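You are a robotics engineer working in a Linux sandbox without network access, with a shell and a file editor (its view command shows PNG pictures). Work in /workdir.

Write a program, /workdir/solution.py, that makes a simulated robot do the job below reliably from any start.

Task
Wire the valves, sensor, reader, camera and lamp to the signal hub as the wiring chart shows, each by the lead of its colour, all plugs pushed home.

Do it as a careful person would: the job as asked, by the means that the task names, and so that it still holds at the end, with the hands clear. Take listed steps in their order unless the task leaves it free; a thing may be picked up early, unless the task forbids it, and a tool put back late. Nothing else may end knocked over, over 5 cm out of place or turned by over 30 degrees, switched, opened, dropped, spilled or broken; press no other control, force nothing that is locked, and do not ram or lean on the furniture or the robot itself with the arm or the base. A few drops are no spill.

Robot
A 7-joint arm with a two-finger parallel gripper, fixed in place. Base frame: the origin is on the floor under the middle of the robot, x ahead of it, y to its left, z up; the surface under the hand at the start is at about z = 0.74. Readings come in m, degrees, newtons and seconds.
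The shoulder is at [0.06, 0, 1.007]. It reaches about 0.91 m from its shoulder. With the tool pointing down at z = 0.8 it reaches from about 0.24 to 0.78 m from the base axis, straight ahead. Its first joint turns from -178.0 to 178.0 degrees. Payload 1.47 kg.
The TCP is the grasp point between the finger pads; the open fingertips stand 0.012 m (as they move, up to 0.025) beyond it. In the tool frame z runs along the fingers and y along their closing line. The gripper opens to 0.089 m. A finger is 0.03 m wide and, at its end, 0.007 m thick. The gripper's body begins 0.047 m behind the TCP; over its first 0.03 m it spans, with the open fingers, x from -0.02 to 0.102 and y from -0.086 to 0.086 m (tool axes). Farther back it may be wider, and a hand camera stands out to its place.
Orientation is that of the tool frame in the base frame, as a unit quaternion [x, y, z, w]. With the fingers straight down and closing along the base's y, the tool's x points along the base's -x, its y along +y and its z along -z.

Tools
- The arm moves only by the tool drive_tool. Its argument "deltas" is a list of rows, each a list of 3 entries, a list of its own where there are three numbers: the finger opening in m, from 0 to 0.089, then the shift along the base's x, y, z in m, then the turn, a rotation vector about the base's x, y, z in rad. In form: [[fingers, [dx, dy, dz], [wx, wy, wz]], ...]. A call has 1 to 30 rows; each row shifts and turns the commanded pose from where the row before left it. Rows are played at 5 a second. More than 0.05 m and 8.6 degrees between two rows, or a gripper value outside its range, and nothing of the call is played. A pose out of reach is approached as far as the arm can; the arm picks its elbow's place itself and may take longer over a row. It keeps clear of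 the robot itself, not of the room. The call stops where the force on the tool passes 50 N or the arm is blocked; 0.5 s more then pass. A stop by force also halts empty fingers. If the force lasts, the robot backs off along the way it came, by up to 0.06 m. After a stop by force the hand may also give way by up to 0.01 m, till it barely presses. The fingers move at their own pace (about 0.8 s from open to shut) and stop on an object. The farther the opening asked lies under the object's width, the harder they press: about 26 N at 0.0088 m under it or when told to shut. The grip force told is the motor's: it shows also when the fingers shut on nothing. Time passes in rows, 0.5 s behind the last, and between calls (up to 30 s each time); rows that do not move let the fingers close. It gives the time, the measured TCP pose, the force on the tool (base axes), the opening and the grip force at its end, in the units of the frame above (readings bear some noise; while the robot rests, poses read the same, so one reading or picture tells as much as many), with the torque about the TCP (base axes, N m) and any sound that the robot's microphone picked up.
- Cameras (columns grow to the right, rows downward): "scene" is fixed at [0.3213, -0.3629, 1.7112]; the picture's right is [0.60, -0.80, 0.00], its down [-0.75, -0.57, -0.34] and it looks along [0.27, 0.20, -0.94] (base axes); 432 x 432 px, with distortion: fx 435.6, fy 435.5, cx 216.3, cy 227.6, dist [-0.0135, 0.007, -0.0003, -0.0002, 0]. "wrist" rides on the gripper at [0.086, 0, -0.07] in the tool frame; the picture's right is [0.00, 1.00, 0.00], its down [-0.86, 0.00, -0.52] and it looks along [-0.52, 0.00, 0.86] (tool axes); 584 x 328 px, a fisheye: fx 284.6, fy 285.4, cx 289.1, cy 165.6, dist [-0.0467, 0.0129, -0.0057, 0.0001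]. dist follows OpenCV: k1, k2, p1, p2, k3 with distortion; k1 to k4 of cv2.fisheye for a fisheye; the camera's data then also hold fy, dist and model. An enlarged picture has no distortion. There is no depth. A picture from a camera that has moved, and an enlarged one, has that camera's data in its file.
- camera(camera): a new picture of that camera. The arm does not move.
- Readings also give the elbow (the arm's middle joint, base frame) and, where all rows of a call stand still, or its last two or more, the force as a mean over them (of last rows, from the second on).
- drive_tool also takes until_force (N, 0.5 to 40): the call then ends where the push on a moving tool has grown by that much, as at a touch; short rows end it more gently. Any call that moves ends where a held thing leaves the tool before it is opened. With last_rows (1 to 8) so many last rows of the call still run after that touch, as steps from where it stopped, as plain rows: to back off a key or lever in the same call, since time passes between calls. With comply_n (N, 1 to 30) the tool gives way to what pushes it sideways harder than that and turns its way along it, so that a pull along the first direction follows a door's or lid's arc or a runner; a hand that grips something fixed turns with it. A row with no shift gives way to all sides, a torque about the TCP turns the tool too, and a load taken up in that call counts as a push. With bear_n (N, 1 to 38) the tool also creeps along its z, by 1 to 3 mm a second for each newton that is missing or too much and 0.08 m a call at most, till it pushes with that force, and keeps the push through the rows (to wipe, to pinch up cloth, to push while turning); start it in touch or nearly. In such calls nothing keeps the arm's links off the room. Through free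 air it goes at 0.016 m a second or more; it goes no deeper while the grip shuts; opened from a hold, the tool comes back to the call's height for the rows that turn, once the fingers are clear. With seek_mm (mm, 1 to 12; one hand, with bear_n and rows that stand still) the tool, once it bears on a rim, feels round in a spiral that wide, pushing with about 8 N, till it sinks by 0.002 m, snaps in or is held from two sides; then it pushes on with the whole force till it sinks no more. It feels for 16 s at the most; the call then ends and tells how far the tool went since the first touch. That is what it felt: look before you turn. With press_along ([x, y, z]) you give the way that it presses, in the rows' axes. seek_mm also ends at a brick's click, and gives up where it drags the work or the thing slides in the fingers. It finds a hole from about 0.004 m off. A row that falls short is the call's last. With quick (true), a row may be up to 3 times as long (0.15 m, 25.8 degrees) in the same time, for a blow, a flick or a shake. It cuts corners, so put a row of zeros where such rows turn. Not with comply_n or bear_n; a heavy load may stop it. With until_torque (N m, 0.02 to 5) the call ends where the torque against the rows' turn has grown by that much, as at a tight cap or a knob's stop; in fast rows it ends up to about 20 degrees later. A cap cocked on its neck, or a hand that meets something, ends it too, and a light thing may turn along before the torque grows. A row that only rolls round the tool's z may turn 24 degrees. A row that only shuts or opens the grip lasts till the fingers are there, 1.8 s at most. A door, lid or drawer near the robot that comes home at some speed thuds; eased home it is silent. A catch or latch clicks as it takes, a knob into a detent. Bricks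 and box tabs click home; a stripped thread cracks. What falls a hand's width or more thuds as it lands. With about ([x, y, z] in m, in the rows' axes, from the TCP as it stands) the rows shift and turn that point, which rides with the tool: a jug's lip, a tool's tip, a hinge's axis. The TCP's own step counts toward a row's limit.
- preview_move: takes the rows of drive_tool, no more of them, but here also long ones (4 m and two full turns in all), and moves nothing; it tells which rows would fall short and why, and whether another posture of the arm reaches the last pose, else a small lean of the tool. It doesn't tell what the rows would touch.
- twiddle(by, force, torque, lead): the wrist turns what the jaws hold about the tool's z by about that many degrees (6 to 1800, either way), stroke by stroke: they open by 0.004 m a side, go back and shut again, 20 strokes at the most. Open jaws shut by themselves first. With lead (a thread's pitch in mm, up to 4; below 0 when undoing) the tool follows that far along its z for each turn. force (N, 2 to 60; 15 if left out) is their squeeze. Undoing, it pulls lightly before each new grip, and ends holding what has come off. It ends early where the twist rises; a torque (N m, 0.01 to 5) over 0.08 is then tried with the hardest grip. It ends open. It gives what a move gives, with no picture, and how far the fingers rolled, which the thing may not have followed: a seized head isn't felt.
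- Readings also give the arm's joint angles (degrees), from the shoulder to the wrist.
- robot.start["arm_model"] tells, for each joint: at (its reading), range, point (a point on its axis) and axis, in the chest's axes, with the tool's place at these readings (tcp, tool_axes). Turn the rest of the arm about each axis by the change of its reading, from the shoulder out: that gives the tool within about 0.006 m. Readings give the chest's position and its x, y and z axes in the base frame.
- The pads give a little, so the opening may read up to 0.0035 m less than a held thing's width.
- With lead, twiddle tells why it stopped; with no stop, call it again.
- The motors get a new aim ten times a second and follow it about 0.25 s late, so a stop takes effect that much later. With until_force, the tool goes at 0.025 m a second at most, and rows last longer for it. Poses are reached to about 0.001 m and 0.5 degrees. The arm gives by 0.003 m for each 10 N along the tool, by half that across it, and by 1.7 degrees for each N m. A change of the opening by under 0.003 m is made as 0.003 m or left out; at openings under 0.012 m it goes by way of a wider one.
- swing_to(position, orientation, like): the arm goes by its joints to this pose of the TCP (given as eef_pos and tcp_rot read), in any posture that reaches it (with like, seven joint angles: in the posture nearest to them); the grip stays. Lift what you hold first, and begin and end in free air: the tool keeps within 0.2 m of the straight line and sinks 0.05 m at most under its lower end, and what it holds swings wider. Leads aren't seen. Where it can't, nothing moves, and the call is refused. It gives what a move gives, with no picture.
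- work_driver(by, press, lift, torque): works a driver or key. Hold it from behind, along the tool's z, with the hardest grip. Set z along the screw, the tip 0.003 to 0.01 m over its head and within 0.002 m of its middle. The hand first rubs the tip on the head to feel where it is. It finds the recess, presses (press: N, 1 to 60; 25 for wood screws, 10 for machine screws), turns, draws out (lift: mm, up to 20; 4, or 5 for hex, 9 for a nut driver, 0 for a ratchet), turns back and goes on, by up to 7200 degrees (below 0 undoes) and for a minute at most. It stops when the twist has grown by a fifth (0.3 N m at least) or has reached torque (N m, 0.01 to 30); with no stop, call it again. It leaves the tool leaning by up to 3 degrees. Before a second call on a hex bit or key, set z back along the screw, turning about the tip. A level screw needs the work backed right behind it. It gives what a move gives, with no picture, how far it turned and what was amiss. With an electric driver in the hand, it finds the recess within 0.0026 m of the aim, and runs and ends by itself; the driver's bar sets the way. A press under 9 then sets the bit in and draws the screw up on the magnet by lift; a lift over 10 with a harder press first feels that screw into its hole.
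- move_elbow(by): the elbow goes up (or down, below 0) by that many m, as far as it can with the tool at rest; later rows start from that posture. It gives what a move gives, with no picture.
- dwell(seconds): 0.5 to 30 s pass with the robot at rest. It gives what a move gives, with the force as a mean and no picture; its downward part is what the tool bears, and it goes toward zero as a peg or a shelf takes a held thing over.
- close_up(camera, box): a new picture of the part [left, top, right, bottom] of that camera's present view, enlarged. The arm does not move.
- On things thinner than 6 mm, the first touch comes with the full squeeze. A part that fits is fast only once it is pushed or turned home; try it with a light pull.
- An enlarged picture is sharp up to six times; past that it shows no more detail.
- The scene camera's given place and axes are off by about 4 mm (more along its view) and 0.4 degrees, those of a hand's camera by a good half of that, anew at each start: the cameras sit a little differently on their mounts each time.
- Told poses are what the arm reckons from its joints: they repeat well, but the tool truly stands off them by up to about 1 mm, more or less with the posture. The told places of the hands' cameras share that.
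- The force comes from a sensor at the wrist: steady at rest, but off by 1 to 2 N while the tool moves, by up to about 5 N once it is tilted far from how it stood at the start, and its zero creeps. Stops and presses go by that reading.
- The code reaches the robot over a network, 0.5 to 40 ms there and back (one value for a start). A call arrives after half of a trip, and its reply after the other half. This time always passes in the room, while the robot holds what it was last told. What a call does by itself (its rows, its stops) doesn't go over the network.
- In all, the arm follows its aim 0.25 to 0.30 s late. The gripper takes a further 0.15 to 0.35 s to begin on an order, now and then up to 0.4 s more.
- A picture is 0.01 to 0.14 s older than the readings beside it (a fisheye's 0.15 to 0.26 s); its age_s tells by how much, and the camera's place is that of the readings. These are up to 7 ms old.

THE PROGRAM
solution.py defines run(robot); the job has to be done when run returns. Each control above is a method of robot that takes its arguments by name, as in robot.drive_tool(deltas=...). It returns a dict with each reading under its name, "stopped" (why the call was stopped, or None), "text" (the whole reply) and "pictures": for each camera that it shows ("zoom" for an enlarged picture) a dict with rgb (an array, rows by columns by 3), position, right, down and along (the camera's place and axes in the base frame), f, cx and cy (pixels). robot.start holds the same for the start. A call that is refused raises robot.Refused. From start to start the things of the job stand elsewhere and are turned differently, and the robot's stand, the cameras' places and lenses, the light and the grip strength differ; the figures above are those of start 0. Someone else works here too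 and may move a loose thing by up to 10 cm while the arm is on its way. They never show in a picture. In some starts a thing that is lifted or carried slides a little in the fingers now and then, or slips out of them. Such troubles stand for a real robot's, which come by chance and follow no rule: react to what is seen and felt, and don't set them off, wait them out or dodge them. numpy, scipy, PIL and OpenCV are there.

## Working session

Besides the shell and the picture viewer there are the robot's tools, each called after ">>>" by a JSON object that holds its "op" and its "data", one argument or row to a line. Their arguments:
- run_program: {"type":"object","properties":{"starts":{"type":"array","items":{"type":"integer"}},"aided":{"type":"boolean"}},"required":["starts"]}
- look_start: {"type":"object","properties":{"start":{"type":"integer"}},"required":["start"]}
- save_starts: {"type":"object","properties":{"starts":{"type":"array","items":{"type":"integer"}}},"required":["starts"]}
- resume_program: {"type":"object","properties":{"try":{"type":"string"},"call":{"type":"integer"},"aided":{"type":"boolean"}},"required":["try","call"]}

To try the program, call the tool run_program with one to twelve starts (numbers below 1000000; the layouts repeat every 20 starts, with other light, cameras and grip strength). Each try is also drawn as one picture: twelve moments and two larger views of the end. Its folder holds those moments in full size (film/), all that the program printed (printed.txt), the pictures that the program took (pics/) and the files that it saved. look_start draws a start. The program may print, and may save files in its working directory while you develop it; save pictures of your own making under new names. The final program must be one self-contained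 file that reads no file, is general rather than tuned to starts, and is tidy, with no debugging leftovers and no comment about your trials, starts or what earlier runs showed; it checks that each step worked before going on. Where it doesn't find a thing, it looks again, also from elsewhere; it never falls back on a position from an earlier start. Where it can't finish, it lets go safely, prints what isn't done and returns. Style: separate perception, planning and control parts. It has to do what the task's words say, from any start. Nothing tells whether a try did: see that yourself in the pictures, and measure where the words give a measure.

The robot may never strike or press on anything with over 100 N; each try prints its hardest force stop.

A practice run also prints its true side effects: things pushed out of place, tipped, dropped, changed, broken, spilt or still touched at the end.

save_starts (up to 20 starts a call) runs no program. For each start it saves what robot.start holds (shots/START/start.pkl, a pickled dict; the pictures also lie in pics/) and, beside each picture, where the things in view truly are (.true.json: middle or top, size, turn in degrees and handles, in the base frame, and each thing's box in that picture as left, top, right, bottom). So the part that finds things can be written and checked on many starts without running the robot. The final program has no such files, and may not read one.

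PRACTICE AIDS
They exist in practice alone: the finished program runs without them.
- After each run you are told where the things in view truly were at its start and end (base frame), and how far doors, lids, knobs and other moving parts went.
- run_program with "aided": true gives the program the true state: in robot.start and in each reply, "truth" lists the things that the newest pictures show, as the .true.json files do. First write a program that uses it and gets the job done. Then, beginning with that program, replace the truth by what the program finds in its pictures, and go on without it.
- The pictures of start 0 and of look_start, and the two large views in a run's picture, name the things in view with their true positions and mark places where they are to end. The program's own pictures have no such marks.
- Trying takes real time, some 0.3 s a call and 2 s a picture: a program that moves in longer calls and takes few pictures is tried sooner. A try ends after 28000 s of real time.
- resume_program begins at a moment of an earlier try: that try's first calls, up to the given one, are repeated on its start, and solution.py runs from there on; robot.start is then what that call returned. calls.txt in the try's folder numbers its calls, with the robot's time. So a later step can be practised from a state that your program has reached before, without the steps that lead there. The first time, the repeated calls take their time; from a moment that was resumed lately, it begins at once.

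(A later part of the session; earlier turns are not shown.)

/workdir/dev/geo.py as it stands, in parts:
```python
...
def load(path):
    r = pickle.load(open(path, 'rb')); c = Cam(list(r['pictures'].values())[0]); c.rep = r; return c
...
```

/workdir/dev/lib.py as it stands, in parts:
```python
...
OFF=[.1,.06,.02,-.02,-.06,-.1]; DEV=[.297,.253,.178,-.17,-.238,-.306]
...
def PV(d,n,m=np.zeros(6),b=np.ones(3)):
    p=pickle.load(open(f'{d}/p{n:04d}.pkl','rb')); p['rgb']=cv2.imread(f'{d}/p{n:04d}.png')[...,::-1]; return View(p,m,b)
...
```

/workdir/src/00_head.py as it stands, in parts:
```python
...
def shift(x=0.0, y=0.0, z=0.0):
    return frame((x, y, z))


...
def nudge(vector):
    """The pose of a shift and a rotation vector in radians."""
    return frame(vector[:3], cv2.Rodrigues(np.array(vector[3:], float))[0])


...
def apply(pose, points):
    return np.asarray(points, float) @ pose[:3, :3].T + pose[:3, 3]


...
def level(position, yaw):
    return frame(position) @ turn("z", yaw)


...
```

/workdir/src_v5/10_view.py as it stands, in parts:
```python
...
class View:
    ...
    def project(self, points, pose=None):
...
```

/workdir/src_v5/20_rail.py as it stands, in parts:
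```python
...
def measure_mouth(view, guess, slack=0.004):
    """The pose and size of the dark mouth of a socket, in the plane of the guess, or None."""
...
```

```bash
cd /workdir && cat src/65_handle.py src/70_job.py; cat dev/tail.py
```

```text
# ======================================================================================
# Control: handling a plug
# ======================================================================================

ENTER_FORCE = 10.0
ENTERED = 0.003
CATCH = 0.0055
PUSH_FORCES = (22.0, 32.0)
SEARCHES = (0.003, 0.005)
YIELD = 0.00032
TOW_HEIGHT = 0.03
CARRY_HEIGHT = 0.068


class Handling:
    """One plug from the grip to the letting go, which ends the with-block. After trouble on the way
    it is laid back first. held is its pose in the tool's frame."""

    def __init__(self, hand, rail, lead):
        self.hand, self.rail, self.lead = hand, rail, lead
        self.held = self.refuge = None

    def __enter__(self):
        return self

    def __exit__(self, trouble, *_):
        hand = self.hand
        if trouble and self.refuge is not None:
            attempt(self.lay, self.refuge, CARRY_HEIGHT)
        if hand.opening == SHUT:
            hand.set_fingers(hand.width + RELEASE_GAP)
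        hand.move(hand.pose @ shift(z=-0.065), stride=0.02)

    @property
    def plug(self):
        return self.hand.pose @ self.held

    @property
    def gripping(self):
        return self.hand.width > 0.003

    @property
    def place(self):
        """The plug's pose in the rail's frame."""
        return invert(self.rail.pose) @ self.plug

    def take(self, plug, grip):
        """Come down around a plug and shut the fingers on it."""
        hand, lead = self.hand, self.lead
        hand.opening = grip.opening
        hand.move(grip.tool @ shift(z=-0.07), grip.tool @ shift(z=-0.055), stride=0.02, rest=0)
        hand.feel(grip.tool @ shift(z=-0.022), force=4.0)
        for force in (3.0, 6.0):
            if hand.feel(frame(grip.tool[:3, 3], hand.pose[:3, :3]), force=force, stride=0.003):
                break
            if (invert(grip.tool) @ hand.pose)[2, 3] > -0.005:
                hand.move(hand.pose @ shift(z=-0.0004 * force))
                break
        else:
            raise Trouble(f"a finger came down on something beside the {lead.colour} plug")
        hand.set_fingers(SHUT)
        thinner, thicker = (0.004, 0.004) if grip.on_boot else (0.0015, 0.00075)
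        if not -thinner < hand.width - grip.thickness < thicker:
            raise Trouble(f"the fingers did not shut on the {lead.colour} plug alone")
        held = invert(hand.pose) @ plug
        self.held = shift(held[0, 3], 0.0, held[2, 3]) @ turn("y", np.degrees(np.arctan2(-held[2, 0], held[0, 0])))
        self.refuge = self.rail.lying(plug @ shift(-0.04 * (plug[2, 3] > self.rail.table + 0.03)))

    def tool_for(self, place):
        return self.rail.pose @ place @ invert(self.held)

    def lead_along(self, *places, force=6.0):
        """Take the plug through poses in the rail's frame, stopping if it is lost or its cord holds it back."""
        if not self.hand.feel(*map(self.tool_for, places), force=force, stride=0.02):
            raise Trouble(f"the {self.lead.colour} plug was lost or held back on its way")

    def lay(self, spot, height):
        """Carry the plug at a height over the table to a spot and lower it there, or where the way ends."""
        here, there, up = self.place, invert(self.rail.pose) @ spot, height - SOCKET_HEIGHT
        self.refuge = None
        try:
            if self.gripping:
                self.lead_along(level((min(here[0, 3], -0.03), here[1, 3], up), yaw_of(here)),
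                                level((*there[:2, 3], up), yaw_of(there)), frame((*there[:2, 3], up), there[:3, :3]))
        finally:
            if self.gripping:
                self.hand.feel(frame((0.0, 0.0, spot[2, 3] - self.plug[2, 3])) @ self.hand.pose, force=3.0)
            self.lead.note([self.rail.lying(self.plug)])

    def draw_back(self):
        """Pull the plug back along its cord, just off the table."""
        self.lead_along(self.place @ shift(z=0.004), self.place @ shift(-0.04, 0.0, 0.006))

    def carry(self, socket):
        """Bring the plug over the other plugs to its socket."""
        here, up = self.place, CARRY_HEIGHT - SOCKET_HEIGHT
        before, along = -self.lead.kind.tip - 0.021, self.rail.along(socket.pose)
        back = min(here[0, 3], before - 0.01)
        self.lead_along(level((back, here[1, 3], up), yaw_of(here)), shift(back, along, up), shift(before, along, up))
        if self.hand.heard("pop"):
            raise Trouble(f"the hand with the {self.lead.colour} plug caught a cord and pulled that cord's plug out")

    def touch_housing(self, socket):
        """Learn how far the plug stands out of the fingers by touching the housing under a socket with its tip."""
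        tip, along = self.lead.kind.tip, self.rail.along(socket.pose)
        self.lead_along(shift(-tip - 0.021, along, -0.012))
        if self.hand.feel(self.tool_for(shift(0.012 - tip, along, -0.012)), force=3.0, stride=0.0015):
            raise Trouble(f"the {self.lead.colour} plug has slid too far into the fingers")
        self.held = self.held @ shift(-tip - self.place[0, 3])
        self.hand.move(self.plug @ shift(-0.01) @ invert(self.held), stride=0.005, rest=0)

    def aim(self, socket, touched):
        """From just before and below a socket, measure the plug in the fingers and the mouth in one picture.
        Gives the mouth's pose."""
        hand, lead = self.hand, self.lead
        self.lead_along(shift(-lead.kind.tip - 0.021, self.rail.along(socket.pose), -0.009))
        hand.drive([STILL])
        view = hand.look_closely(apply(self.plug, (-0.008, 0.0, 0.004)), 0.038)
        plug, share = fit_held_plug(view, self.plug, lead, touched)
        room = clearance(socket.pose @ invert(plug) @ hand.pose, hand.width, rail_boxes(self.rail, but=socket))
        if share < 0.25 or room < 0.0 or abs(hand.width - lead.kind.width) > 0.002:
            raise Trouble(f"the {lead.colour} plug does not sit well in the fingers")
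        self.held = invert(hand.pose) @ plug
        mouth = measure_mouth(view, socket.pose, 0.004)
        return socket.pose if mouth is None else mouth[0]

    def push_home(self, mouth, search):
        """Set the plug's tip into a mouth, feeling round for it by search where it meets the rim, and push.
        Gives whether it snapped in, and how far it stayed out."""
        hand, tip, inward = self.hand, self.lead.kind.tip, mouth[:3, 0]

        def outcome():
            return hand.heard("snap"), -(invert(mouth) @ self.plug)[0, 3]

        def push(rows, force, **feeling):
            hand.drive([STILL] * rows, bear_n=force, press_along=list(inward), **feeling)
            return outcome()

        hand.move(mouth @ shift(-tip - 0.013) @ invert(self.held), stride=0.01)
        for gap in (0.008, 0.003):
            hand.slide(self.held @ shift(tip), mouth @ shift(-gap))
        free = hand.force
        hand.forget("snap")
        snapped, gap = push(7, ENTER_FORCE)
        if not snapped and gap > CATCH:
            self.give_way(free - ENTER_FORCE * inward, 2.0)
            snapped, gap = outcome()
        if not snapped and gap > tip - ENTERED:
            snapped, gap = push(2, PUSH_FORCES[0], seek_mm=round(1000 * search))
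        for force in PUSH_FORCES:
            if not snapped and gap < tip - ENTERED:
                snapped, gap = push(9, force)
        self.give_way(free - 1.5 * inward, 3.5)
        return snapped, gap

    def give_way(self, wanted, tolerance):
        """Yield to the force on the tool until it is the wanted one. That frees a tip which the arm's
        springiness has pressed aside, and keeps the arm from springing when it lets go."""
        for _ in range(4):
            load = self.hand.force - wanted
            if np.linalg.norm(load) < tolerance:
                return
            self.hand.drive([(YIELD * load, np.zeros(3)), STILL, STILL])

    def withdraw(self):
        """Pull the plug straight back until its tip is clear of the housing. Its own pop is no news."""
        another_popped = self.hand.heard("pop")
        self.lead_along(shift(min(-self.lead.kind.tip - 0.008 - self.place[0, 3], 0.0)) @ self.place, force=25.0)
        if not another_popped:
            self.hand.forget("pop")

    def insert(self, socket):
        """Aim the plug and push it until it snaps in or is felt to be all the way in."""
        for again, search in enumerate(SEARCHES):
            if again:
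                self.touch_housing(socket)
            snapped, gap = self.push_home(self.aim(socket, touched=again > 0), search)
            if snapped or (again and -0.005 < gap < 0.0005):
                return
            self.withdraw()
        raise Trouble(f"the {self.lead.colour} plug did not go into {socket.name}")


# ======================================================================================
# The job
# ======================================================================================

ROUNDS = 5
MOVES_PER_ROUND = 40
SETBACKS_PER_ROUND = 3
TOW_COST = 0.9
UNPLUG_COST = 1.45
MOST_UNPLUGS = 2
HOME_GAP = 0.001


class Wiring:
    """Plugs the leads in, one end after the other, and sees that they stay in."""

    def __init__(self, hand, rail, leads):
        self.hand, self.rail, self.leads = hand, rail, leads
        self.lookout = Lookout(hand, rail, leads)

    # ---- moves ----

    def handling(self, lead, *tools):
        self.hand.take_posture(choose_posture(tools, self.hand.posture))
        return Handling(self.hand, self.rail, lead)

    def pick_up(self, handling, around, grip):
        """Take a loose plug, and draw it out from between its neighbours or from under a cord."""
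        around.step.socket.grips.append(grip)
        handling.take(around.plug, grip)
        around.lead.forget(around.plug)
        if grip.on_boot or around.roofed(grip):
            handling.draw_back()

    def plug_in(self, around, grip):
        """Take a loose plug and push it into its socket."""
        step = around.step
        with self.handling(step.lead, grip.tool, step.socket.pose @ invert(step.plug) @ grip.tool) as handling:
            self.pick_up(handling, around, grip)
            handling.carry(step.socket)
            handling.insert(step.socket)
        self.confirm(step.lead, step.socket)

    def tow(self, around, grip, table_map):
        """Move a loose plug to its lane, or to where it is easier to take."""
        step, cords = around.step, list(present_cords(self.leads).values())
        others = [other for other in steps_of(self.leads, self.rail) if other.plug is not step.plug]
        step.socket.tows += 1
        posture = posture_for_tow(step, grip, self.rail, self.hand.posture)
        spot = plan_spot(step, others, grip, cords, around.boxes, table_map, posture)
        self.hand.take_posture(posture)
        with Handling(self.hand, self.rail, step.lead) as handling:
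            self.pick_up(handling, around, grip)
            height = CARRY_HEIGHT if crosses(cords, step.plug, spot) else TOW_HEIGHT
            handling.lay(spot @ roll_for(step, grip, posture), height)

    def unplug(self, lead, socket, table_map):
        """Pull a plug out again and lay it aside, because its cord hangs over another."""
        others, grip = steps_of(self.leads, self.rail), seated_grip(socket.pose, lead)
        cords = [cord for (owner, _), cord in present_cords(self.leads).items() if owner is not lead]
        boxes = rail_boxes(self.rail, but=socket)
        for other in others:
            boxes += plug_boxes(other.plug, other.lead.kind.width)
        socket.unplugs += 1
        spot = plan_spot(Step(lead, socket.pose, socket), others, grip, cords, boxes, table_map,
                         choose_posture([grip.tool], self.hand.posture))
        with self.handling(lead, grip.tool) as handling:
            handling.take(socket.pose, grip)
            socket.filled = socket.home = False
            handling.withdraw()
            handling.lay(spot, CARRY_HEIGHT)

    def reseat(self, lead, socket, plug):
        """Pull out a plug that does not sit right and push it in anew."""
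        grip = seated_grip(plug, lead)
        with self.handling(lead, grip.tool) as handling:
            handling.take(plug, grip)
            socket.filled = socket.home = False
            handling.withdraw()
            handling.insert(socket)
        self.confirm(lead, socket)

    # ---- checks ----

    def examine(self, lead, socket):
        """See whether there is a plug in a socket and whether it is home. Gives its pose, or None."""
        plug = self.lookout.plug_at(lead, socket)
        socket.filled = plug is not None
        socket.home = socket.filled and socket.gap(plug) < HOME_GAP
        return plug

    def confirm(self, lead, socket):
        """See that a plug which was just pushed in is home."""
        socket.filled = True
        self.examine(lead, socket)
        if not socket.home:
            raise Trouble(f"the {lead.colour} plug does not show home in {socket.name}")

    def check(self, lead, socket):
        """Put a socket's plug right if it has crept out. True where it was home."""
        plug = self.examine(lead, socket)
        if socket.filled and not socket.home:
            self.reseat(lead, socket, plug)
            return False
        return socket.home

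    def audit(self, wanted):
        """Check the wanted sockets from right to left. True where all their plugs were home."""
        pairs = [(lead, socket) for lead in self.leads for socket in lead.sockets if wanted(lead, socket)]
        pairs.sort(key=lambda pair: self.rail.along(pair[1].pose))
        return all([attempt(self.check, lead, socket) for lead, socket in pairs])

    # ---- choices ----

    def serve(self, step, table_map):
        """Plug a step's plug in, or clear the way for that, whichever promises more."""
        socket, options = step.socket, []
        around = attempt(self.lookout.inspect, step)
        blocker = worst_cover(self.leads, step, around.hanging if around else {})
        if around:
            if not step.on_side and (grip := plan_grip(around)):
                options.append((grip.cost, self.plug_in, (around, grip)))
            if grip := plan_tow(around):
                options.append((grip.cost + TOW_COST + 0.4 * socket.tows, self.tow, (around, grip, table_map)))
        elif step.lead.nearest(step.plug) is not step.plug:
            raise Trouble(f"the {step.lead.colour} plug has to be looked at anew")
        elif not blocker:
            step.lead.forget(step.plug)
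        if blocker and blocker[1].unplugs < MOST_UNPLUGS and (around or socket.setbacks):
            cost = UNPLUG_COST + 0.5 * blocker[1].unplugs - 0.1 * socket.setbacks
            options.append((cost, self.unplug, (*blocker, table_map)))
        if not options:
            raise Trouble(f"the {step.lead.colour} plug cannot be taken as it lies")
        _, move, arguments = min(options, key=lambda option: option[0])
        move(*arguments)

    def make_way(self, step, table_map):
        """Move a plug to its lane, from under where cords are going to hang."""
        around = self.lookout.inspect(step)
        grip = plan_tow(around)
        if grip is None or grip.cost > UNPLUG_COST:
            raise Trouble(f"there is no room to move the {step.lead.colour} plug aside")
        self.tow(around, grip, table_map)

    def steps(self, patience):
        return [step for step in steps_of(self.leads, self.rail) if step.socket.setbacks < patience]

    def advance(self, patience):
        """Plan, look where the plan begins and plan again until the two agree; then make one move."""
        table_map = looked_at = None
        for _ in range(3):
            plan = Plan(self.steps(patience), self.rail, self.hand.pose)
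            in_the_way = plan.next_tow()
            step = in_the_way or plan.next_plug()
            if table_map and apart(step.plug, looked_at) < 0.06:
                break
            looked_at, table_map = step.plug, self.lookout.look_down(step.plug[:3, 3])
        step.plug = step.lead.nearest(step.plug)
        try:
            (self.make_way if in_the_way else self.serve)(step, table_map)
        except Trouble:
            step.socket.setbacks += 1
            raise

    def work_round(self, patience):
        """Make moves until no plug is left that has had fewer setbacks than patience allows."""
        missing = 0
        for _ in range(MOVES_PER_ROUND):
            if self.hand.heard("pop"):
                self.hand.forget("pop")
                self.audit(lambda _, socket: socket.filled)
            if sum(lead.missing for lead in self.leads) > missing:
                attempt(self.lookout.scan_table)
                self.audit(lambda lead, socket: lead.missing and not socket.filled)
            missing = sum(lead.missing for lead in self.leads)
            if not self.steps(patience):
                return
            attempt(self.advance, patience)

    def run(self):
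        for number in range(1, ROUNDS + 1):
            self.work_round(number * SETBACKS_PER_ROUND)
            if self.audit(lambda *_: True):
                return


def run(robot):
    hand = Hand(robot)
    found = next(filter(None, (attempt(survey, hand, offset) for offset in (0.0, 0.03, -0.03, 0.06))), None)
    if found is None:
        print("Not done: the sockets and the chart could not be made out, so nothing is wired.")
    else:
        rail, leads = found
        Wiring(hand, rail, leads).run()
        missing = [f"the {lead.colour} plug into {socket.name}"
                   for lead in leads for socket in lead.sockets if not socket.home]
        print(f"Not done: {', '.join(missing)}." if missing else "All plugs are home.")
    attempt(hand.retire)


# ---- development logging ----
import pickle as _pickle, time as _time, traceback as _tb
np.set_printoptions(precision=3, suppress=True, linewidth=200)
_T0 = _time.time(); _N = [0]; _PIC = [0]; _COL = [None]
def _show(p):
    e = Rotation.from_matrix(p[:3, :3]).as_euler('ZYX', degrees=True)
    return f'({p[0,3]*1e3:.1f},{p[1,3]*1e3:.1f},{p[2,3]*1e3:.1f} y{e[0]:.1f} p{e[1]:.1f} r{e[2]:.1f})'
def _sock(s): return 'H' + s.name[-1] if s.name.startswith('hub') else 'D'
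def _fmt(x):
    if isinstance(x, np.ndarray) and x.shape == (4, 4): return _show(x)
    if isinstance(x, Grip): return f'Grip({_show(x.tool @ invert(leaning(0)))} o{x.opening*1e3:.1f} t{x.thickness*1e3:.1f} c{x.cost:.2f})'
    if isinstance(x, Surroundings): return f'{x.lead.colour}@{_show(x.plug)}' + ''.join(f' hang-{c}{v:.1f}' for c, v in x.hanging.items() if v > .1)
    if isinstance(x, Lead): return x.colour
    if isinstance(x, Step): return f'{x.lead.colour}@{_show(x.plug)}->{_sock(x.socket)}'
    if isinstance(x, Socket): return _sock(x)
    if isinstance(x, (list, tuple)): return '[' + ', '.join(_fmt(y) for y in x[:6]) + (f' ..{len(x)}' if len(x) > 6 else '') + ']'
    if isinstance(x, (float, np.floating)): return f'{x:.4f}'
    if isinstance(x, np.ndarray) and x.size > 20: return f'<{x.shape}>'
    if isinstance(x, (str, int, bool, np.bool_, np.ndarray, type(None))): return str(x)
    if isinstance(x, View): return f'pic{getattr(x, "n", "?")}'
    return type(x).__name__
class _Robot:
    def __init__(s, r): s.r = r; s.start = r.start; s.Refused = r.Refused
    def __getattr__(s, name):
        def call(**kw):
            t = _time.time(); rep = getattr(s.r, name)(**kw); _N[0] += 1
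            opts = {k: v for k, v in kw.items() if k not in ('deltas', 'press_along', 'orientation', 'camera')}
            line = f'    #{_N[0]} {name} {len(kw.get("deltas", ""))} {opts} {_time.time() - t:.1f}s'
            if 'eef_pos' in rep:
                T = frame(rep['eef_pos'], Rotation.from_quat(rep['tcp_rot']).as_matrix())
                line += f' t={rep.get("time_s")} {_show(T @ invert(leaning(0)))} F{np.array(rep.get("mean force", rep["force"]))} o{rep["opening"]*1e3:.1f} j{np.round(rep["joint angles"]).astype(int)}'
            known = ('time_s', 'eef_pos', 'tcp_rot', 'force', 'mean force', 'moment', 'opening', 'grip_force', 'joint angles', 'elbow', 'chest', 'joints allow')
            if not rep.get('pictures'): line += ' ' + ' | '.join(l for l in rep['text'].split('\n') if not l.startswith(known))
            if rep.get('stopped'): line += ' STOPPED ' + str(rep['stopped'])
            for c, p in (rep.get('pictures') or {}).items():
                p = dict(p); _PIC[0] = _N[0]; cv2.imwrite(f'p{_N[0]:04d}.png', p.pop('rgb')[..., ::-1]); _pickle.dump(p, open(f'p{_N[0]:04d}.pkl', 'wb'))
            if rep.get('pictures') and 'truth' in rep:
                _pickle.dump(rep['truth'], open(f't{_N[0]:04d}.pkl', 'wb'))
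                if _COL[0]: line += ' TRUE ' + ' '.join(f"({t['centre'][0]*1e3:.0f},{t['centre'][1]*1e3:.0f},{t['centre'][2]*1e3:.0f} y{t.get('yaw',-90)+90:.0f} t{t.get('tilt')})" for t in rep['truth'] if t['name'] == _COL[0] + ' plug')
            print(line, flush=True)
            return rep
        return call
_view_of = Hand.view_of
def _vo(self, reply):
    v = _view_of(self, reply); v.n = _PIC[0]; return v
Hand.view_of = _vo
_DEPTH = [0]
def _trace(owner, name, enter=False, quiet=False):
    f = owner.get(name) if isinstance(owner, dict) else getattr(owner, name, None)
    if f is None: return
    def g(*a, **k):
        if enter and len(a) > 1 and isinstance(a[1], Lead): _COL[0] = a[1].colour
        if enter and len(a) > 1 and isinstance(a[1], Step): _COL[0] = a[1].lead.colour
        if enter: print(f'> {name} {_fmt(a[1:])} [{_time.time() - _T0:.0f}s]', flush=True)
        t = _time.process_time(); _DEPTH[0] += quiet
        try: r = f(*a, **k)
        finally: _DEPTH[0] -= quiet
        if not _DEPTH[0] and (r is not None or not enter): print(f'  {name}{"" if enter else _fmt(a)[:170]} = {_fmt(r)} cpu{_time.process_time() - t:.1f}', flush=True)
        return r
    if isinstance(owner, dict): owner[name] = g
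    else: setattr(owner, name, g)
for _n in ('find_hub', 'calibrate', 'read_chart', 'plan_grip', 'plan_tow', 'match_chart', 'worst_cover', 'crosses', 'fit_lying_plug', 'fit_held_plug', 'fit_seated_plug'): _trace(globals(), _n)
_trace(globals(), 'plan_spot', quiet=True)
for _c in (Wiring, Lookout, Handling):
    for _n, _f in list(vars(_c).items()):
        if callable(_f) and (not _n.startswith('_') or _n == '__exit__') and _n not in ('tool_for', 'lead_along', 'give_way', 'handling', 'steps', 'views_of'): _trace(_c, _n, enter=True)
_Plan = Plan
class Plan(_Plan):
    def __init__(s, steps, rail, place):
        t = _time.process_time(); super().__init__(steps, rail, place)
        v = s.next_tow()
        print('  PLAN', ''.join(l.colour[:3] + ' ' for l in s.order), '|', ' '.join(f'{x.lead.colour[:3]}{_sock(x.socket)}({x.plug[0,3]*1e3:.0f},{x.plug[1,3]*1e3:.0f},{yaw_of(x.plug):.0f})@{p*1e3:.0f}{m*1e3:+.0f}' for x, p, m in zip(s.row, s.places, off_lane(s.places, s.lanes(s.order)))), f'c{s.cost(s.order):.2f}', 'TOW ' + _fmt(v) if v else '', f'cpu{_time.process_time() - t:.1f}', flush=True)
_trace(Surroundings, 'roofed')
_advance = Wiring.advance
def _adv(self, patience):
    if _N[0] > _LIMIT: raise SystemError('time limit')
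    print('  STATE', _N[0], [(l.colour, "".join(str(int(s.filled) + int(s.home)) for s in l.sockets)) for l in self.leads])
    return _advance(self, patience)
Wiring.advance = _adv
_LIMIT = 850
_survey = survey
def survey(hand, offset):
    r = _survey(hand, offset); rail, leads = r
    print('SURVEY', _show(rail.pose), hand.mount_error * 1e3, hand.balance, [(l.colour, [(s.name, round(rail.along(s.pose), 4)) for s in l.sockets], PLUG_KINDS.index(l.kind)) for l in leads])
    _pickle.dump(dict(face=rail.pose, mount=hand.mount_error, balance=hand.balance, hand_mount=hand.mount, hub=[(s.pose, PLUG_KINDS.index(s.kind)) for s in rail.hub], dev=[(s.pose, PLUG_KINDS.index(s.kind)) for s in rail.devices],
                      leads=[(l.colour, [rail.sockets.index(s) for s in l.sockets]) for l in leads]), open('survey.pkl', 'wb'))
    return r
_find_plugs = TableMap.find_plugs
def _fp(self, colour, width):
    r = _find_plugs(self, colour, width)
    if colour == _COL[0]: print('  find_plugs', colour, _fmt(r))
    return r
TableMap.find_plugs = _fp
_run = run
def run(robot):
    try: _run(_Robot(robot))
    except Exception: _tb.print_exc(file=__import__('sys').stdout)
    print((' ' * 1500 + '\n') + 'END', round(_time.time() - _T0), 's real')
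```

```bash
cd /workdir/dev && cat t37.py lib.py; ls /workdir/tries 2>/dev/null | tail -50; ls /workdir
```

```text
from lib import *
import re
run=sys.argv[1]; k=int(sys.argv[2]); d=f'../runs/{run}'
l=[x for x in open(d+'/printed.txt') if x.startswith('  calibrate')][2*k]
ns=sorted(int(f[-8:-4]) for f in glob.glob(d+'/p0*.png')); n0=int(re.search(r'pic(\d+)',l)[1]); ns=[n for n in ns if n>=n0][:7]
views=[PV(d,n) for n in ns]
hub=float(sys.argv[3]); face=level((.709,hub,.78),0); places=OFF+DEV
ims=[]
for v in views:
    row=[]
    for p in places:
        m=measure_mouth(v,face@shift(y=p),.008)
        row.append('     -     ' if m is None else '%5.1f,%5.1f'%tuple((invert(face@shift(y=p))@m[0])[1:3,3]*1e3))
    print(' '.join(row), v.focal.round(1), v.centre.round(1), v.size)
    im=v.rgb.clip(0,255).astype(np.uint8).copy()
    for u in v.project(apply(face,np.outer(places,[0,1,0]))): cv2.circle(im,tuple(u.astype(int)),2,(255,0,0),-1)
    ims.append(cv2.resize(im,(480,480)))
cv2.imwrite('a.png',np.vstack([np.hstack(ims[:4]),np.hstack(ims[4:]+[0*ims[0]])])[...,::-1])
s=pickle.load(open(d+f'/p{ns[0]:04d}.pkl','rb')); print({k:v for k,v in s.items()})
print(json.load(open(d+'/pics/000_wrist.json')))
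import sys,time,pickle,glob,json
exec(''.join(open(f).read() for f in sorted(glob.glob('/workdir/src/[0-8]*.py'))))
np.set_printoptions(precision=3, suppress=True, linewidth=180)
from geo import sheet
def P(p): return list(pickle.load(open(p,'rb'))['pictures'].values())[0]
def show(p):
    e=Rotation.from_matrix(p[:3,:3]).as_euler('ZYX',degrees=True); return f'({p[0,3]*1e3:.1f},{p[1,3]*1e3:.1f},{p[2,3]*1e3:.1f} y{e[0]:.1f} p{e[1]:.1f} r{e[2]:.1f})'
OFF=[.1,.06,.02,-.02,-.06,-.1]; DEV=[.297,.253,.178,-.17,-.238,-.306]
def mkrail(y,x=.709,yaw=0):
    f=level((x,y,.78),yaw); return Rail(f,[Socket(f@shift(y=o),PLUG_KINDS[0]) for o in OFF],[Socket(f@shift(y=o),PLUG_KINDS[0]) for o in DEV])
W=dict(red=.015,yellow=.015,green=.015,blue=.015,purple=.019,black=.019)
def draw(view,poses,im=None):
    im=np.clip(view.rgb,0,255).astype(np.uint8) if im is None else im
    for pose,w in poses:
        pts,_=outline(view,pose,w)
        for u in view.project(apply(pose,pts)): cv2.circle(im,(int(u[0]*16),int(u[1]*16)),12,(255,0,255),-1,cv2.LINE_AA,4)
    return im
def PV(d,n,m=np.zeros(6),b=np.ones(3)):
    p=pickle.load(open(f'{d}/p{n:04d}.pkl','rb')); p['rgb']=cv2.imread(f'{d}/p{n:04d}.png')[...,::-1]; return View(p,m,b)
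def load_survey(d):
    s=pickle.load(open(d+'/survey.pkl','rb')); rail=Rail(s['face'],[Socket(p,PLUG_KINDS[k],f'hub {i+1}') for i,(p,k) in enumerate(s['hub'])],[Socket(p,PLUG_KINDS[k]) for p,k in s['dev']])
    leads={c:Lead(c,[rail.sockets[i] for i in ii]) for c,ii in s['leads']}
    return rail,leads,(lambda n: PV(d,n,s['mount'],s['balance'])),s
build.sh
dev
pics
runs
shots
solution.py
src
src_v1
src_v2
src_v3
src_v4
src_v5
start0
```

```bash
cd /workdir/dev && ls ../runs | tr '\n' ' '; echo; for r in ../runs/019_* ../runs/018_*; do echo $r; grep -E "^SURVEY|^Setback: the chart" $r/printed.txt | cut -c1-170; done; python t37.py 019_start119 0 0.055 | head -8; grep -E "^    #" ../runs/019_start119/printed.txt | head -28 | cut -c1-220
```

```text
002_start0 003_start0 004_start0 005_start0 006_start0 007_start0 008_start0 009_start0 009_start4 009_start9 010_start1 010_start2 010_start5 011_start0 011_start1 011_start2 011_start5 012_start4 013_start0 013_start1 013_start13 013_start14 013_start18 013_start19 013_start2 013_start3 013_start5 013_start6 013_start8 013_start9 014_start18 015_start10 015_start11 015_start4 015_start7 016_start11 016_start4 016_start7 017_start24 017_start27 017_start30 017_start31 017_start32 017_start35 017_start36 017_start37 017_start38 017_start40 017_start42 017_start59 018_start20 018_start21 018_start22 018_start23 018_start25 018_start26 018_start28 018_start29 018_start33 018_start34 018_start39 018_start52 019_start102 019_start105 019_start107 019_start108 019_start111 019_start112 019_start113 019_start115 019_start116 019_start119 
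../runs/019_start102
Setback: the chart's rows and the devices' sockets do not tally.
SURVEY (709.1,52.5,781.4 y-0.0 p0.0 r0.0) [-2.344  0.023 -2.22  -5.114 -0.326  0.38 ] [0.963 0.986 1.055] [('red', [("the red lead's device", np.float64(0.2971)), ('hub 2
../runs/019_start105
SURVEY (709.9,-44.3,780.3 y0.0 p0.0 r0.0) [-1.117  1.467 -2.387 -0.493  3.625 -0.086] [1.003 0.964 1.036] [('red', [("the red lead's device", np.float64(0.297)), ('hub 2'
../runs/019_start107
SURVEY (709.9,-146.6,780.0 y-0.0 p0.0 r0.0) [ 0.736  0.702  1.237 -1.86   2.668  4.107] [0.983 0.974 1.046] [('red', [("the red lead's device", np.float64(0.2969)), ('hub
../runs/019_start108
SURVEY (709.1,-44.6,779.4 y0.1 p0.0 r0.0) [ 0.757  1.128 -4.589 -2.532 -2.061 -3.081] [0.975 0.981 1.047] [('red', [("the red lead's device", np.float64(0.2967)), ('hub 2
../runs/019_start111
SURVEY (711.7,5.1,779.8 y0.0 p0.0 r0.0) [ 0.122  1.162 -2.438 -2.248  2.302  4.44 ] [0.99  0.973 1.04 ] [('red', [("the red lead's device", np.float64(0.2982)), ('hub 2',
../runs/019_start112
SURVEY (709.7,-94.8,779.4 y0.0 p0.0 r0.0) [ 1.103 -1.311  2.282  2.227  0.43   4.648] [0.996 0.977 1.028] [('red', [("the red lead's device", np.float64(0.2969)), ('hub 2
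../runs/019_start113
SURVEY (709.3,5.6,779.6 y-0.0 p0.0 r0.0) [-2.38  -2.157  1.208 -2.907  0.622  5.88 ] [0.949 0.981 1.078] [('red', [("the red lead's device", np.float64(0.2966)), ('hub 2'
../runs/019_start115
SURVEY (710.4,-146.0,779.9 y-0.1 p0.0 r0.0) [-0.936  2.428  2.469 -0.458  0.322 -0.355] [0.975 0.967 1.063] [('red', [("the red lead's device", np.float64(0.2965)), ('hub
../runs/019_start116
SURVEY (710.3,-145.2,779.7 y0.0 p0.0 r0.0) [ 2.609 -0.471  3.138  1.783  0.853 -0.643] [0.992 0.969 1.042] [('red', [("the red lead's device", np.float64(0.2967)), ('hub 
../runs/019_start119
Setback: the chart's rows and the devices' sockets do not tally.
Setback: the chart's rows and the devices' sockets do not tally.
Setback: the chart's rows and the devices' sockets do not tally.
Setback: the chart's rows and the devices' sockets do not tally.
../runs/018_start20
SURVEY (709.5,-96.2,779.7 y-0.1 p0.0 r0.0) [ 0.326 -0.285  0.898 -0.131  1.18   2.783] [1.033 0.972 0.997] [('red', [("the red lead's device", np.float64(0.2969)), ('hub 
../runs/018_start21
SURVEY (709.2,-94.3,780.1 y0.0 p0.0 r0.0) [ 0.433  0.63   1.701  3.845 -3.455 -1.272] [0.968 0.982 1.054] [('red', [("the red lead's device", np.float64(0.2964)), ('hub 2
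../runs/018_start22
SURVEY (708.9,55.5,779.0 y-0.0 p0.0 r0.0) [-0.103  2.284  0.704 -1.752  0.779 -1.658] [0.973 0.978 1.053] [('red', [("the red lead's device", np.float64(0.2967)), ('hub 2
../runs/018_start23
SURVEY (708.7,-44.1,779.9 y0.1 p0.0 r0.0) [ 3.893  1.288 -2.331  0.523  1.176 -3.007] [1.001 0.98  1.02 ] [('red', [("the red lead's device", np.float64(0.2956)), ('hub 2
../runs/018_start25
SURVEY (712.1,-44.8,777.4 y0.0 p0.0 r0.0) [ 1.087 -0.117 -3.258  4.223 -3.022  6.563] [0.914 0.99  1.116] [('red', [("the red lead's device", np.float64(0.2996)), ('hub 2
../runs/018_start26
SURVEY (710.4,-44.7,780.7 y0.1 p0.0 r0.0) [ 2.339 -0.671 -4.564 -0.65   2.431  0.529] [0.968 0.975 1.062] [('red', [("the red lead's device", np.float64(0.2955)), ('hub 2
../runs/018_start28
SURVEY (709.6,-45.3,779.2 y0.0 p0.0 r0.0) [-2.567 -3.842  0.899 -9.919 -1.271 -1.439] [0.995 0.978 1.029] [('red', [("the red lead's device", np.float64(0.2975)), ('hub 2
../runs/018_start29
SURVEY (709.7,-92.6,779.3 y0.1 p0.0 r0.0) [-0.688  2.764 -5.303 -0.413  2.821 -1.578] [0.968 0.978 1.059] [('red', [("the red lead's device", np.float64(0.2966)), ('hub 2
../runs/018_start33
SURVEY (709.7,4.6,780.1 y-0.0 p0.0 r0.0) [-1.4   -0.198  4.186 -3.185  0.165 -1.055] [0.977 0.977 1.05 ] [('red', [("the red lead's device", np.float64(0.2969)), ('hub 2'
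../runs/018_start34
SURVEY (710.0,-45.2,780.0 y-0.0 p0.0 r0.0) [-1.211  1.437  1.049 -0.122 -1.068 -0.837] [0.978 0.98  1.045] [('red', [("the red lead's device", np.float64(0.2961)), ('hub 
../runs/018_start39
SURVEY (708.8,6.8,779.6 y0.1 p0.0 r0.0) [ 1.234  2.237  3.597  0.167  0.721 -4.469] [1.012 0.977 1.011] [('red', [("the red lead's device", np.float64(0.296)), ('hub 2', 
../runs/018_start52
SURVEY (710.3,-95.3,779.7 y0.1 p0.0 r0.0) [-1.886  2.125  1.592 -1.545 -2.887  3.455] [0.992 0.984 1.025] [('red', [("the red lead's device", np.float64(0.2967)), ('hub 2
     -           -           -           -           -           -           -           -           -           -           -           -      [488.8 488.8] [292.1 369.5] [584 584]
     -           -           -           -           -           -           -           -           -           -           -           -      [382.8 382.8] [292.1 305.6] [584 584]
     -           -           -           -           -           -           -           -           -           -           -           -      [448. 448.] [297.3 350.4] [584 584]
     -           -           -           -           -           -           -           -           -           -           -           -      [389.5 389.5] [289.6 310.4] [584 584]
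     -           -           -           -           -           -           -           -           -           -           -           -      [382.8 382.8] [297.  305.6] [584 584]
     -           -           -           -           -           -           -           -           -           -           -           -      [382.9 382.9] [289.6 305.6] [584 584]
     -           -           -           -           -           -           -           -           -           -           -           -      [392.9 392.9] [292.1 312.8] [584 584]
{'position': array([0.4041, 0.0087, 0.8918]), 'right': array([0.0205, 0.9998, 0.0023]), 'down': array([ 0.2477, -0.0073,  0.9688]), 'along': array([ 0.9686, -0.0192, -0.2479]), 'f': 488.8, 'cx': 292.1, 'cy': 369.5, 'age_s': 0.259}
    #1 drive_tool 5 {} 1.3s t=1.6 (440.2,-0.3,1029.8 y-0.0 p-19.8 r0.2) F[-0.2  0.4  0. ] o88.8 j[  59  -53  -44  141  -45   67 -144] 
    #2 swing_to 0 {'position': [0.44, 0.0, 1.03], 'like': [85, 65, -85, 120, 80, 55, 130]} 4.9s t=7.6 (439.7,-0.1,1030.2 y0.1 p-20.0 r-0.0) F[0. 0. 0.] o88.8 j[  91   81 -132  138   68   98  127] 
    #3 drive_tool 6 {} 1.9s t=9.3 (524.6,-39.1,941.9 y-0.3 p-24.8 r0.2) F[ 0.53 -0.11 -0.12] o88.8 j[  81   81 -112  137   89   85  122] 
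    #4 camera 0 {} 1.9s
    #5 drive_tool 7 {} 2.0s t=11.9 (521.4,7.2,1096.7 y-1.0 p-44.9 r-0.2) F[-0.03 -0.33  0.57] o88.8 j[  91   84 -131  138   89   83  129] 
    #6 close_up 0 {'box': [147, 0, 431, 284]} 2.0s
    #7 drive_tool 7 {} 1.8s t=13.9 (514.5,7.3,901.9 y-1.2 p-44.4 r0.1) F[ 0.2   0.15 -0.43] o88.8 j[102  95 -99 155 119  71 125] 
    #8 close_up 0 {'box': [156, 2, 422, 268]} 2.1s
    #9 drive_tool 6 {} 1.3s t=15.7 (636.4,5.1,890.7 y-1.2 p-27.8 r0.1) F[ 0.3  -0.1   0.08] o88.8 j[  73   89 -101  120  104   80  133] 
    #10 close_up 0 {'box': [129, 0, 449, 320]} 1.8s
    #11 drive_tool 6 {} 1.5s t=17.5 (651.9,5.8,978.9 y-0.8 p-3.0 r0.1) F[-0.12  0.22  0.21] o88.8 j[  50   75 -107   83   78  106  144] 
    #12 close_up 0 {'box': [145, 0, 429, 284]} 1.7s
    #13 drive_tool 7 {} 1.8s t=19.7 (439.3,0.2,1029.4 y0.0 p-20.0 r0.0) F[0.2 0.1 0.1] o88.8 j[  86   86 -133  137   71  104  125] 
    #14 swing_to 0 {'position': [0.44, 0.0, 1.03], 'like': [-85, 65, 85, 120, -80, 55, -130]} 6.3s t=27.6 (439.9,0.2,1029.9 y-0.1 p-20.0 r0.1) F[0.4 0.3 0.1] o88.8 j[-107   64  132  139  -56   79 -135] 
    #15 drive_tool 8 {} 2.3s t=29.7 (613.8,62.8,920.0 y-32.9 p-28.1 r-0.5) F[ 0.81  0.13 -0.38] o88.8 j[-58  33  80 118 -70  58 -90] 
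    #16 close_up 0 {'box': [132, 0, 448, 316]} 1.9s
    #17 drive_tool 7 {} 1.5s t=31.7 (605.7,236.7,899.6 y-1.3 p-32.8 r0.4) F[0.29 0.65 0.1 ] o88.8 j[-39  41  76 117 -84  50 -97] 
    #18 close_up 0 {'box': [127, 0, 447, 320]} 2.2s
    #19 drive_tool 14 {} 3.1s t=35.1 (597.7,-225.1,899.2 y-1.0 p-33.2 r0.2) F[ 0.03 -0.43  0.04] o88.8 j[-100   55   82  121  -74   35 -159] 
    #20 close_up 0 {'box': [130, 0, 450, 320]} 2.0s
    #21 drive_tool 9 {} 2.0s t=37.5 (439.1,1.7,1029.7 y-0.1 p-20.0 r-0.3) F[-1.  -0.1  0.4] o88.8 j[-122   52  137  141  -44   66 -144] 
    #22 swing_to 0 {'position': [0.44, 0.0, 1.03], 'like': [85, 65, -85, 120, 80, 55, 130]} 6.6s t=45.3 (440.2,0.2,1029.9 y0.1 p-20.0 r-0.1) F[-0.2  0.1 -0.1] o88.8 j[  90   82 -132  138   68   99  127] 
    #23 drive_tool 8 {} 2.3s t=47.5 (614.6,-56.4,920.5 y33.5 p-28.1 r0.3) F[ 0.83 -0.04 -0.39] o88.8 j[ 59  66 -98 117  93  87  86] 
    #24 close_up 0 {'box': [132, 0, 446, 314]} 2.0s
    #25 drive_tool 7 {} 4.7s t=55.2 (524.7,-10.4,941.6 y0.2 p-24.8 r-0.2) F[-0.41  0.5   0.01] o88.8 j[  88   78 -111  137   86   80  126] 
    #26 camera 0 {} 1.7s
    #27 drive_tool 7 {} 2.0s t=57.7 (521.1,37.8,1096.3 y-0.8 p-45.0 r0.1) F[-0.42  0.09  0.31] o88.8 j[  98   82 -130  138   87   78  134] 
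    #28 close_up 0 {'box': [128, 0, 410, 282]} 1.7s
```

```bash
cd /workdir/dev && cat > t38.py <<'EOF'
# collect mouth sightings of all surveys, using true places
from lib import *
import re
from multiprocessing import Pool
places=OFF+DEV
def one(d):
    txt=open(d+'/printed.txt').read().split('\n')
    out=[]
    cal=[x for x in txt if x.startswith('  calibrate')]
    firsts=sorted({int(re.search(r'pic(\d+)',l)[1]) for l in cal})
    allp=sorted(int(f[-8:-4]) for f in glob.glob(d+'/p0*.png'))
    for n0 in firsts:
        ns=[n for n in allp if n>=n0][:7]
        views=[PV(d,n) for n in ns]
        J=[]
        for n in ns:
            l=next(x for x in txt if x.startswith(f'    #{n-1} '))
            J.append([float(x) for x in re.search(r' j\[([^\]]*)\]',l)[1].split()])
        ages=[pickle.load(open(d+f'/p{n:04d}.pkl','rb'))['age_s'] for n in ns]
        best=None
        for hub in (-.145,-.095,-.045,.005,.055):
            face=level((.709,hub,.78),0)
            s=sum(measure_mouth(views[1],face@shift(y=p),.008) is not None for p in OFF)+sum(measure_mouth(views[4],face@shift(y=p),.008) is not None for p in DEV[:3])
            if best is None or s>best[0]: best=(s,hub)
        face=level((.709,best[1],.78),0); S=[]
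        for i,v in enumerate(views):
            for j,p in enumerate(places):
                m=measure_mouth(v,face@shift(y=p),.009)
                if m is not None: S.append((i,j,v.project(m[0][:3,3]),m[1]))
        for v in views: v.rgb=None
        out.append(dict(run=d.split('/')[-1],n0=n0,hub=best[1],S=S,J=J,ages=ages,views=[dict(told=v.told,focal=v.focal,centre=v.centre) for v in views]))
    return out
if __name__=='__main__':
    ds=sorted(glob.glob('../runs/01[789]_*'))
    with Pool(8) as p: R=sum(p.map(one,ds),[])
    pickle.dump(R,open('surveys.pkl','wb')); print(len(R))
EOF
nproc; time python t38.py
cat > t39.py <<'EOF'
from lib import *
R=pickle.load(open('surveys.pkl','rb')); places=OFF+DEV
def proj(v,pose,p):
    l=(p-pose[:3,3])@pose[:3,:3]; return l[:2]/l[2]*v['focal']+v['centre']
for r in R:
    face=level((.709,r['hub'],.78),0); pts=apply(face,np.outer(places,[0,1,0]))
    def res(x,mode):
        out=[]
        for i,j,px,_ in r['S']:
            v=r['views'][i]; right=r['J'][i][0]<0
            pose=v['told']@nudge(x[:6])
            if mode>=1: pose=nudge(np.r_[x[6:9],0,0,0])@pose
            if mode==2: pose=pose@nudge(x[9:15]*(1 if right else -1))
            out.append(proj(v,pose,pts[j])-px)
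        return np.concatenate(out+[x[:6]/np.repeat([.004,.008],3)*.2,x[6:9]/.001*.2,x[9:15]/np.repeat([.001,.003],3)*.2])
    line=f"{r['run']:14s} {r['n0']:3d} hub{r['hub']:6.3f} n{len(r['S'])} age{np.mean(r['ages']):.2f}"
    for mode in (0,1,2):
        f=least_squares(res,np.zeros(15),args=(mode,),x_scale=.001,loss='soft_l1',f_scale=.5)
        e=f.fun[:-15].reshape(-1,2); line+=f' | {np.sqrt(np.mean(e**2)):.2f} med{np.median(np.abs(e)):.2f}'
    print(line,(f.x*1e3).round(1))
EOF
python t39.py
```

```text
2
38
017_start24      8 hub-0.145 n38 age0.23 | 1.38 med0.65 | 1.08 med0.45 | 0.78 med0.16 [-2.2  3.   5.1 -3.2  4.3 -0.7 -0.4 -1.1 -2.2  0.5  0.1 -0.  -3.6 -2.4 -1. ]
017_start27      8 hub-0.145 n38 age0.25 | 0.93 med0.40 | 0.92 med0.45 | 0.25 med0.11 [-0.1  3.5 -1.5  2.9  2.3  2.8 -1.4  1.1 -2.3  0.6  1.6 -0.1  4.3  2.1 -1.6]
017_start30      8 hub-0.095 n38 age0.24 | 0.43 med0.28 | 0.31 med0.19 | 0.18 med0.11 [-0.3  0.3  0.1 -1.1 -0.1  2.2 -0.3 -0.7 -0.   0.1  0.7  0.   1.8  0.5 -0.3]
017_start31      8 hub 0.005 n38 age0.22 | 0.65 med0.51 | 0.46 med0.31 | 0.22 med0.13 [ 1.7 -1.3 -4.4  1.1  3.4  1.7 -1.3  0.3  0.9 -0.   0.3  0.1  2.6  0.8 -0.3]
017_start32      8 hub-0.095 n39 age0.21 | 0.79 med0.37 | 0.63 med0.27 | 0.29 med0.09 [ 1.   1.8  4.7  0.1 -2.5 -0.7  0.1  0.9  0.7 -0.3 -0.7  0.6 -1.6 -1.5 -0.6]
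017_start35      8 hub-0.145 n38 age0.18 | 0.84 med0.47 | 0.50 med0.31 | 0.44 med0.14 [-0.8  3.2  1.7  6.8  4.7 -3.6 -2.4  0.3 -0.9 -0.   0.1 -0.2 -0.5  1.3 -0.5]
017_start36      8 hub-0.145 n37 age0.19 | 0.52 med0.33 | 0.40 med0.25 | 0.29 med0.08 [-0.1 -0.5  0.8  4.4 -0.9  5.4 -0.  -0.6  0.4  0.3  0.8 -0.2  2.2 -0.5  1.5]
017_start37      8 hub-0.095 n36 age0.25 | 0.73 med0.41 | 0.54 med0.33 | 0.39 med0.20 [-4.7  1.8 -4.1  5.4  5.7  2.6 -1.9 -1.  -0.5  0.2  1.2 -0.5  4.2  1.1 -1.7]
017_start38      8 hub-0.145 n38 age0.21 | 0.88 med0.58 | 0.72 med0.47 | 0.44 med0.26 [ 1.2  2.6  0.4  3.9 -0.2  3.5 -0.7 -2.2  0.  -0.7  2.3 -0.2  8.7  5.2 -0.9]
017_start40      8 hub-0.095 n38 age0.20 | 0.34 med0.22 | 0.34 med0.18 | 0.29 med0.10 [-2.   1.4  0.4  0.9  4.6  2.9 -0.3  0.6 -0.9  0.3 -0.1  0.2 -0.9 -0.4 -0.9]
017_start42      8 hub 0.055 n39 age0.20 | 0.78 med0.39 | 0.64 med0.33 | 0.32 med0.16 [-1.   3.9 -1.1 -2.5  0.9  1.8  0.  -0.2  0.   0.3 -0.1 -0.1 -2.9 -0.7  0.9]
017_start59      8 hub 0.005 n38 age0.22 | 0.56 med0.26 | 0.26 med0.16 | 0.25 med0.13 [ 1.2  1.7  0.3  3.6 -1.6 -1.2 -1.3  0.3  0.2 -0.2  0.1  0.1  0.3  0.7 -0.8]
018_start20      8 hub-0.095 n38 age0.19 | 0.74 med0.34 | 0.52 med0.32 | 0.32 med0.14 [ 1.7  1.1  1.1  2.4 -2.4  0.3 -0.8  0.9 -0.7  1.  -0.9  0.7 -1.5 -3.3 -1.6]
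018_start21      8 hub-0.095 n37 age0.19 | 0.55 med0.36 | 0.48 med0.34 | 0.19 med0.10 [ 0.1  1.7  1.6  4.  -2.2 -0.3 -1.  -0.4 -0.6 -0.1  0.3 -0.3  0.3  2.7  0.4]
018_start22      8 hub 0.055 n39 age0.22 | 0.51 med0.35 | 0.48 med0.32 | 0.42 med0.16 [ 0.2  1.9  0.6 -1.3  1.9 -2.   0.2 -1.1  1.5 -0.1 -0.   0.3  1.  -0.2 -0.3]
018_start23      8 hub-0.045 n39 age0.24 | 0.90 med0.37 | 0.79 med0.41 | 0.26 med0.14 [ 4.5  1.5 -2.3 -0.2  2.2 -1.9 -0.9 -1.3  0.2  0.4  1.  -0.1  4.6  2.   0.7]
018_start25      8 hub-0.045 n38 age0.20 | 2.58 med1.03 | 1.89 med0.79 | 0.59 med0.28 [-0.8 -6.2 -2.4 -5.8 -6.2  9.4  0.2  1.9  4.7 -1.   0.3  0.2 -1.5 -5.3  3.3]
018_start26      8 hub-0.045 n38 age0.21 | 0.89 med0.38 | 0.72 med0.31 | 0.45 med0.14 [ 3.2  2.9 -5.   3.7 -1.3 -0.1 -2.7  0.3 -2.7  0.7 -0.2  0.2 -1.2  0.2 -1.5]
018_start28      8 hub-0.045 n37 age0.23 | 0.84 med0.46 | 0.74 med0.46 | 0.54 med0.21 [-2.8  0.9  0.7  1.1 -3.7 -3.2 -0.2  1.  -1.8  0.8 -1.2  0.3 -6.2 -4.1 -3.2]
018_start29      8 hub-0.095 n38 age0.17 | 0.63 med0.32 | 0.29 med0.18 | 0.18 med0.11 [-0.9  3.4 -5.6 -0.6  2.3 -0.7 -1.  -1.9  0.2 -0.   0.6  0.1  1.6  0.9 -0.2]
018_start33      8 hub 0.005 n38 age0.24 | 0.70 med0.28 | 0.57 med0.33 | 0.37 med0.17 [ 0.   2.1  4.6  3.3 -0.9 -1.4 -1.2 -0.7 -0.5  0.1 -1.2 -0.5 -3.3  0.  -1.2]
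018_start34      8 hub-0.045 n38 age0.21 | 0.62 med0.36 | 0.44 med0.18 | 0.28 med0.13 [ 0.6  2.7  1.1  0.5 -7.1 -2.1 -1.7  0.2 -1.1  0.6 -1.   0.3 -2.7 -1.3 -0.6]
018_start39      8 hub 0.005 n39 age0.23 | 0.90 med0.70 | 0.77 med0.42 | 0.68 med0.14 [ 1.2  4.9  2.6  2.8 -1.1 -4.8  0.  -1.1 -1.8  0.7  0.2  0.8 -0.3 -2.5 -1.6]
018_start52      8 hub-0.095 n38 age0.20 | 0.61 med0.39 | 0.29 med0.14 | 0.24 med0.13 [-1.8  2.2  1.8 -0.4 -4.6  3.2 -1.4  0.8  0.7 -0.2  0.8  0.1  2.5  1.3 -0.2]
019_start102     8 hub 0.055 n38 age0.21 | 2.16 med1.25 | 1.74 med0.58 | 0.44 med0.16 [-1.  -1.7  1.  -7.1  1.4  1.1 -2.5  0.8  1.   0.1 -1.9 -0.4  0.1  0.9  1.1]
019_start102    31 hub 0.055 n40 age0.21 | 2.11 med0.88 | 1.85 med0.57 | 0.74 med0.26 [ 1.1 -2.7  0.8 -4.5 -0.8 -0.3 -1.2 -0.7  2.1  0.5 -2.1 -0.1  0.4 -0.6 -0.2]
019_start105     8 hub-0.045 n38 age0.21 | 0.47 med0.27 | 0.32 med0.15 | 0.29 med0.13 [-0.9  1.6 -2.1 -1.5  2.3  0.7 -1.1 -0.7 -0.7  1.  -1.2  0.1 -4.8 -3.2  0.1]
019_start107     8 hub-0.145 n39 age0.25 | 0.60 med0.34 | 0.31 med0.20 | 0.24 med0.15 [ 0.6  1.9  0.9  0.6  1.4  2.8 -0.9  2.2 -0.5 -0.1  0.6 -0.   1.7  0.2 -1.4]
019_start108     8 hub-0.045 n39 age0.23 | 0.35 med0.24 | 0.32 med0.21 | 0.29 med0.18 [ 1.6  0.8 -4.6 -3.1 -2.9 -3.2 -0.1 -0.9  0.6  0.2  0.2  0.2  1.5 -0.8 -0.3]
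019_start111     8 hub 0.005 n38 age0.18 | 1.48 med0.35 | 0.81 med0.37 | 0.57 med0.16 [-1.2  3.7 -2.6  3.2  4.9  3.9 -2.4  0.2 -1.3 -0.7 -0.9  0.  -2.6 -0.1 -2.2]
019_start112     8 hub-0.095 n38 age0.23 | 0.43 med0.23 | 0.26 med0.15 | 0.20 med0.11 [ 0.9 -0.2  2.4  7.1  1.2  3.5 -0.8 -0.2  0.7 -0.3  1.5 -0.1  6.1  1.3 -1.4]
019_start113     8 hub 0.005 n36 age0.18 | 0.38 med0.31 | 0.35 med0.26 | 0.31 med0.17 [-2.7 -1.   0.9 -1.4 -1.2  5.1 -0.5  0.4 -0.4  0.4  0.2  0.3 -0.1 -1.  -0.2]
019_start115     8 hub-0.145 n38 age0.24 | 0.83 med0.39 | 0.60 med0.29 | 0.47 med0.28 [-2.1  3.   1.5 -7.1  1.   1.  -2.   2.2 -2.1  0.5 -0.3  0.1 -2.8 -0.8  1.4]
019_start116     8 hub-0.145 n38 age0.21 | 0.62 med0.38 | 0.30 med0.15 | 0.24 med0.10 [ 2.4  0.9  3.1  3.4  0.3 -1.  -1.8  0.7 -0.5  0.1  0.8  0.1  2.8  0.5 -0.8]
019_start119     8 hub 0.005 n39 age0.25 | 2.63 med1.06 | 2.09 med1.14 | 0.80 med0.20 [ 2.2  2.5 -4.5 -1.7 -3.4  4.5  0.2 -0.2 -3.   0.8 -1.5  0.2  0.2  3.4 -2.4]
019_start119    30 hub 0.005 n40 age0.25 | 2.68 med1.57 | 2.30 med0.91 | 0.62 med0.23 [ 2.7  4.1 -3.4  3.3 -0.7  4.1 -0.3 -1.3 -2.8  1.1 -1.7  0.2 -0.7  3.3 -2.3]
019_start119    52 hub 0.005 n38 age0.24 | 2.50 med1.86 | 2.27 med0.86 | 0.89 med0.36 [  0.7   0.5  -4.   -7.7  -2.3   5.7   0.2   1.1  -2.1   0.7  -4.8  -0.2 -12.8   4.3   0. ]
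019_start119    74 hub 0.005 n34 age0.25 | 2.38 med1.80 | 2.21 med1.00 | 0.87 med0.33 [ 4.3  1.7 -1.4  8.  -5.6  3.7  0.9 -2.1  0.4  1.3 -0.6  1.3  3.8  0.7 -2.1]
real	0m45.077s
user	1m17.853s
sys	0m2.413s
```

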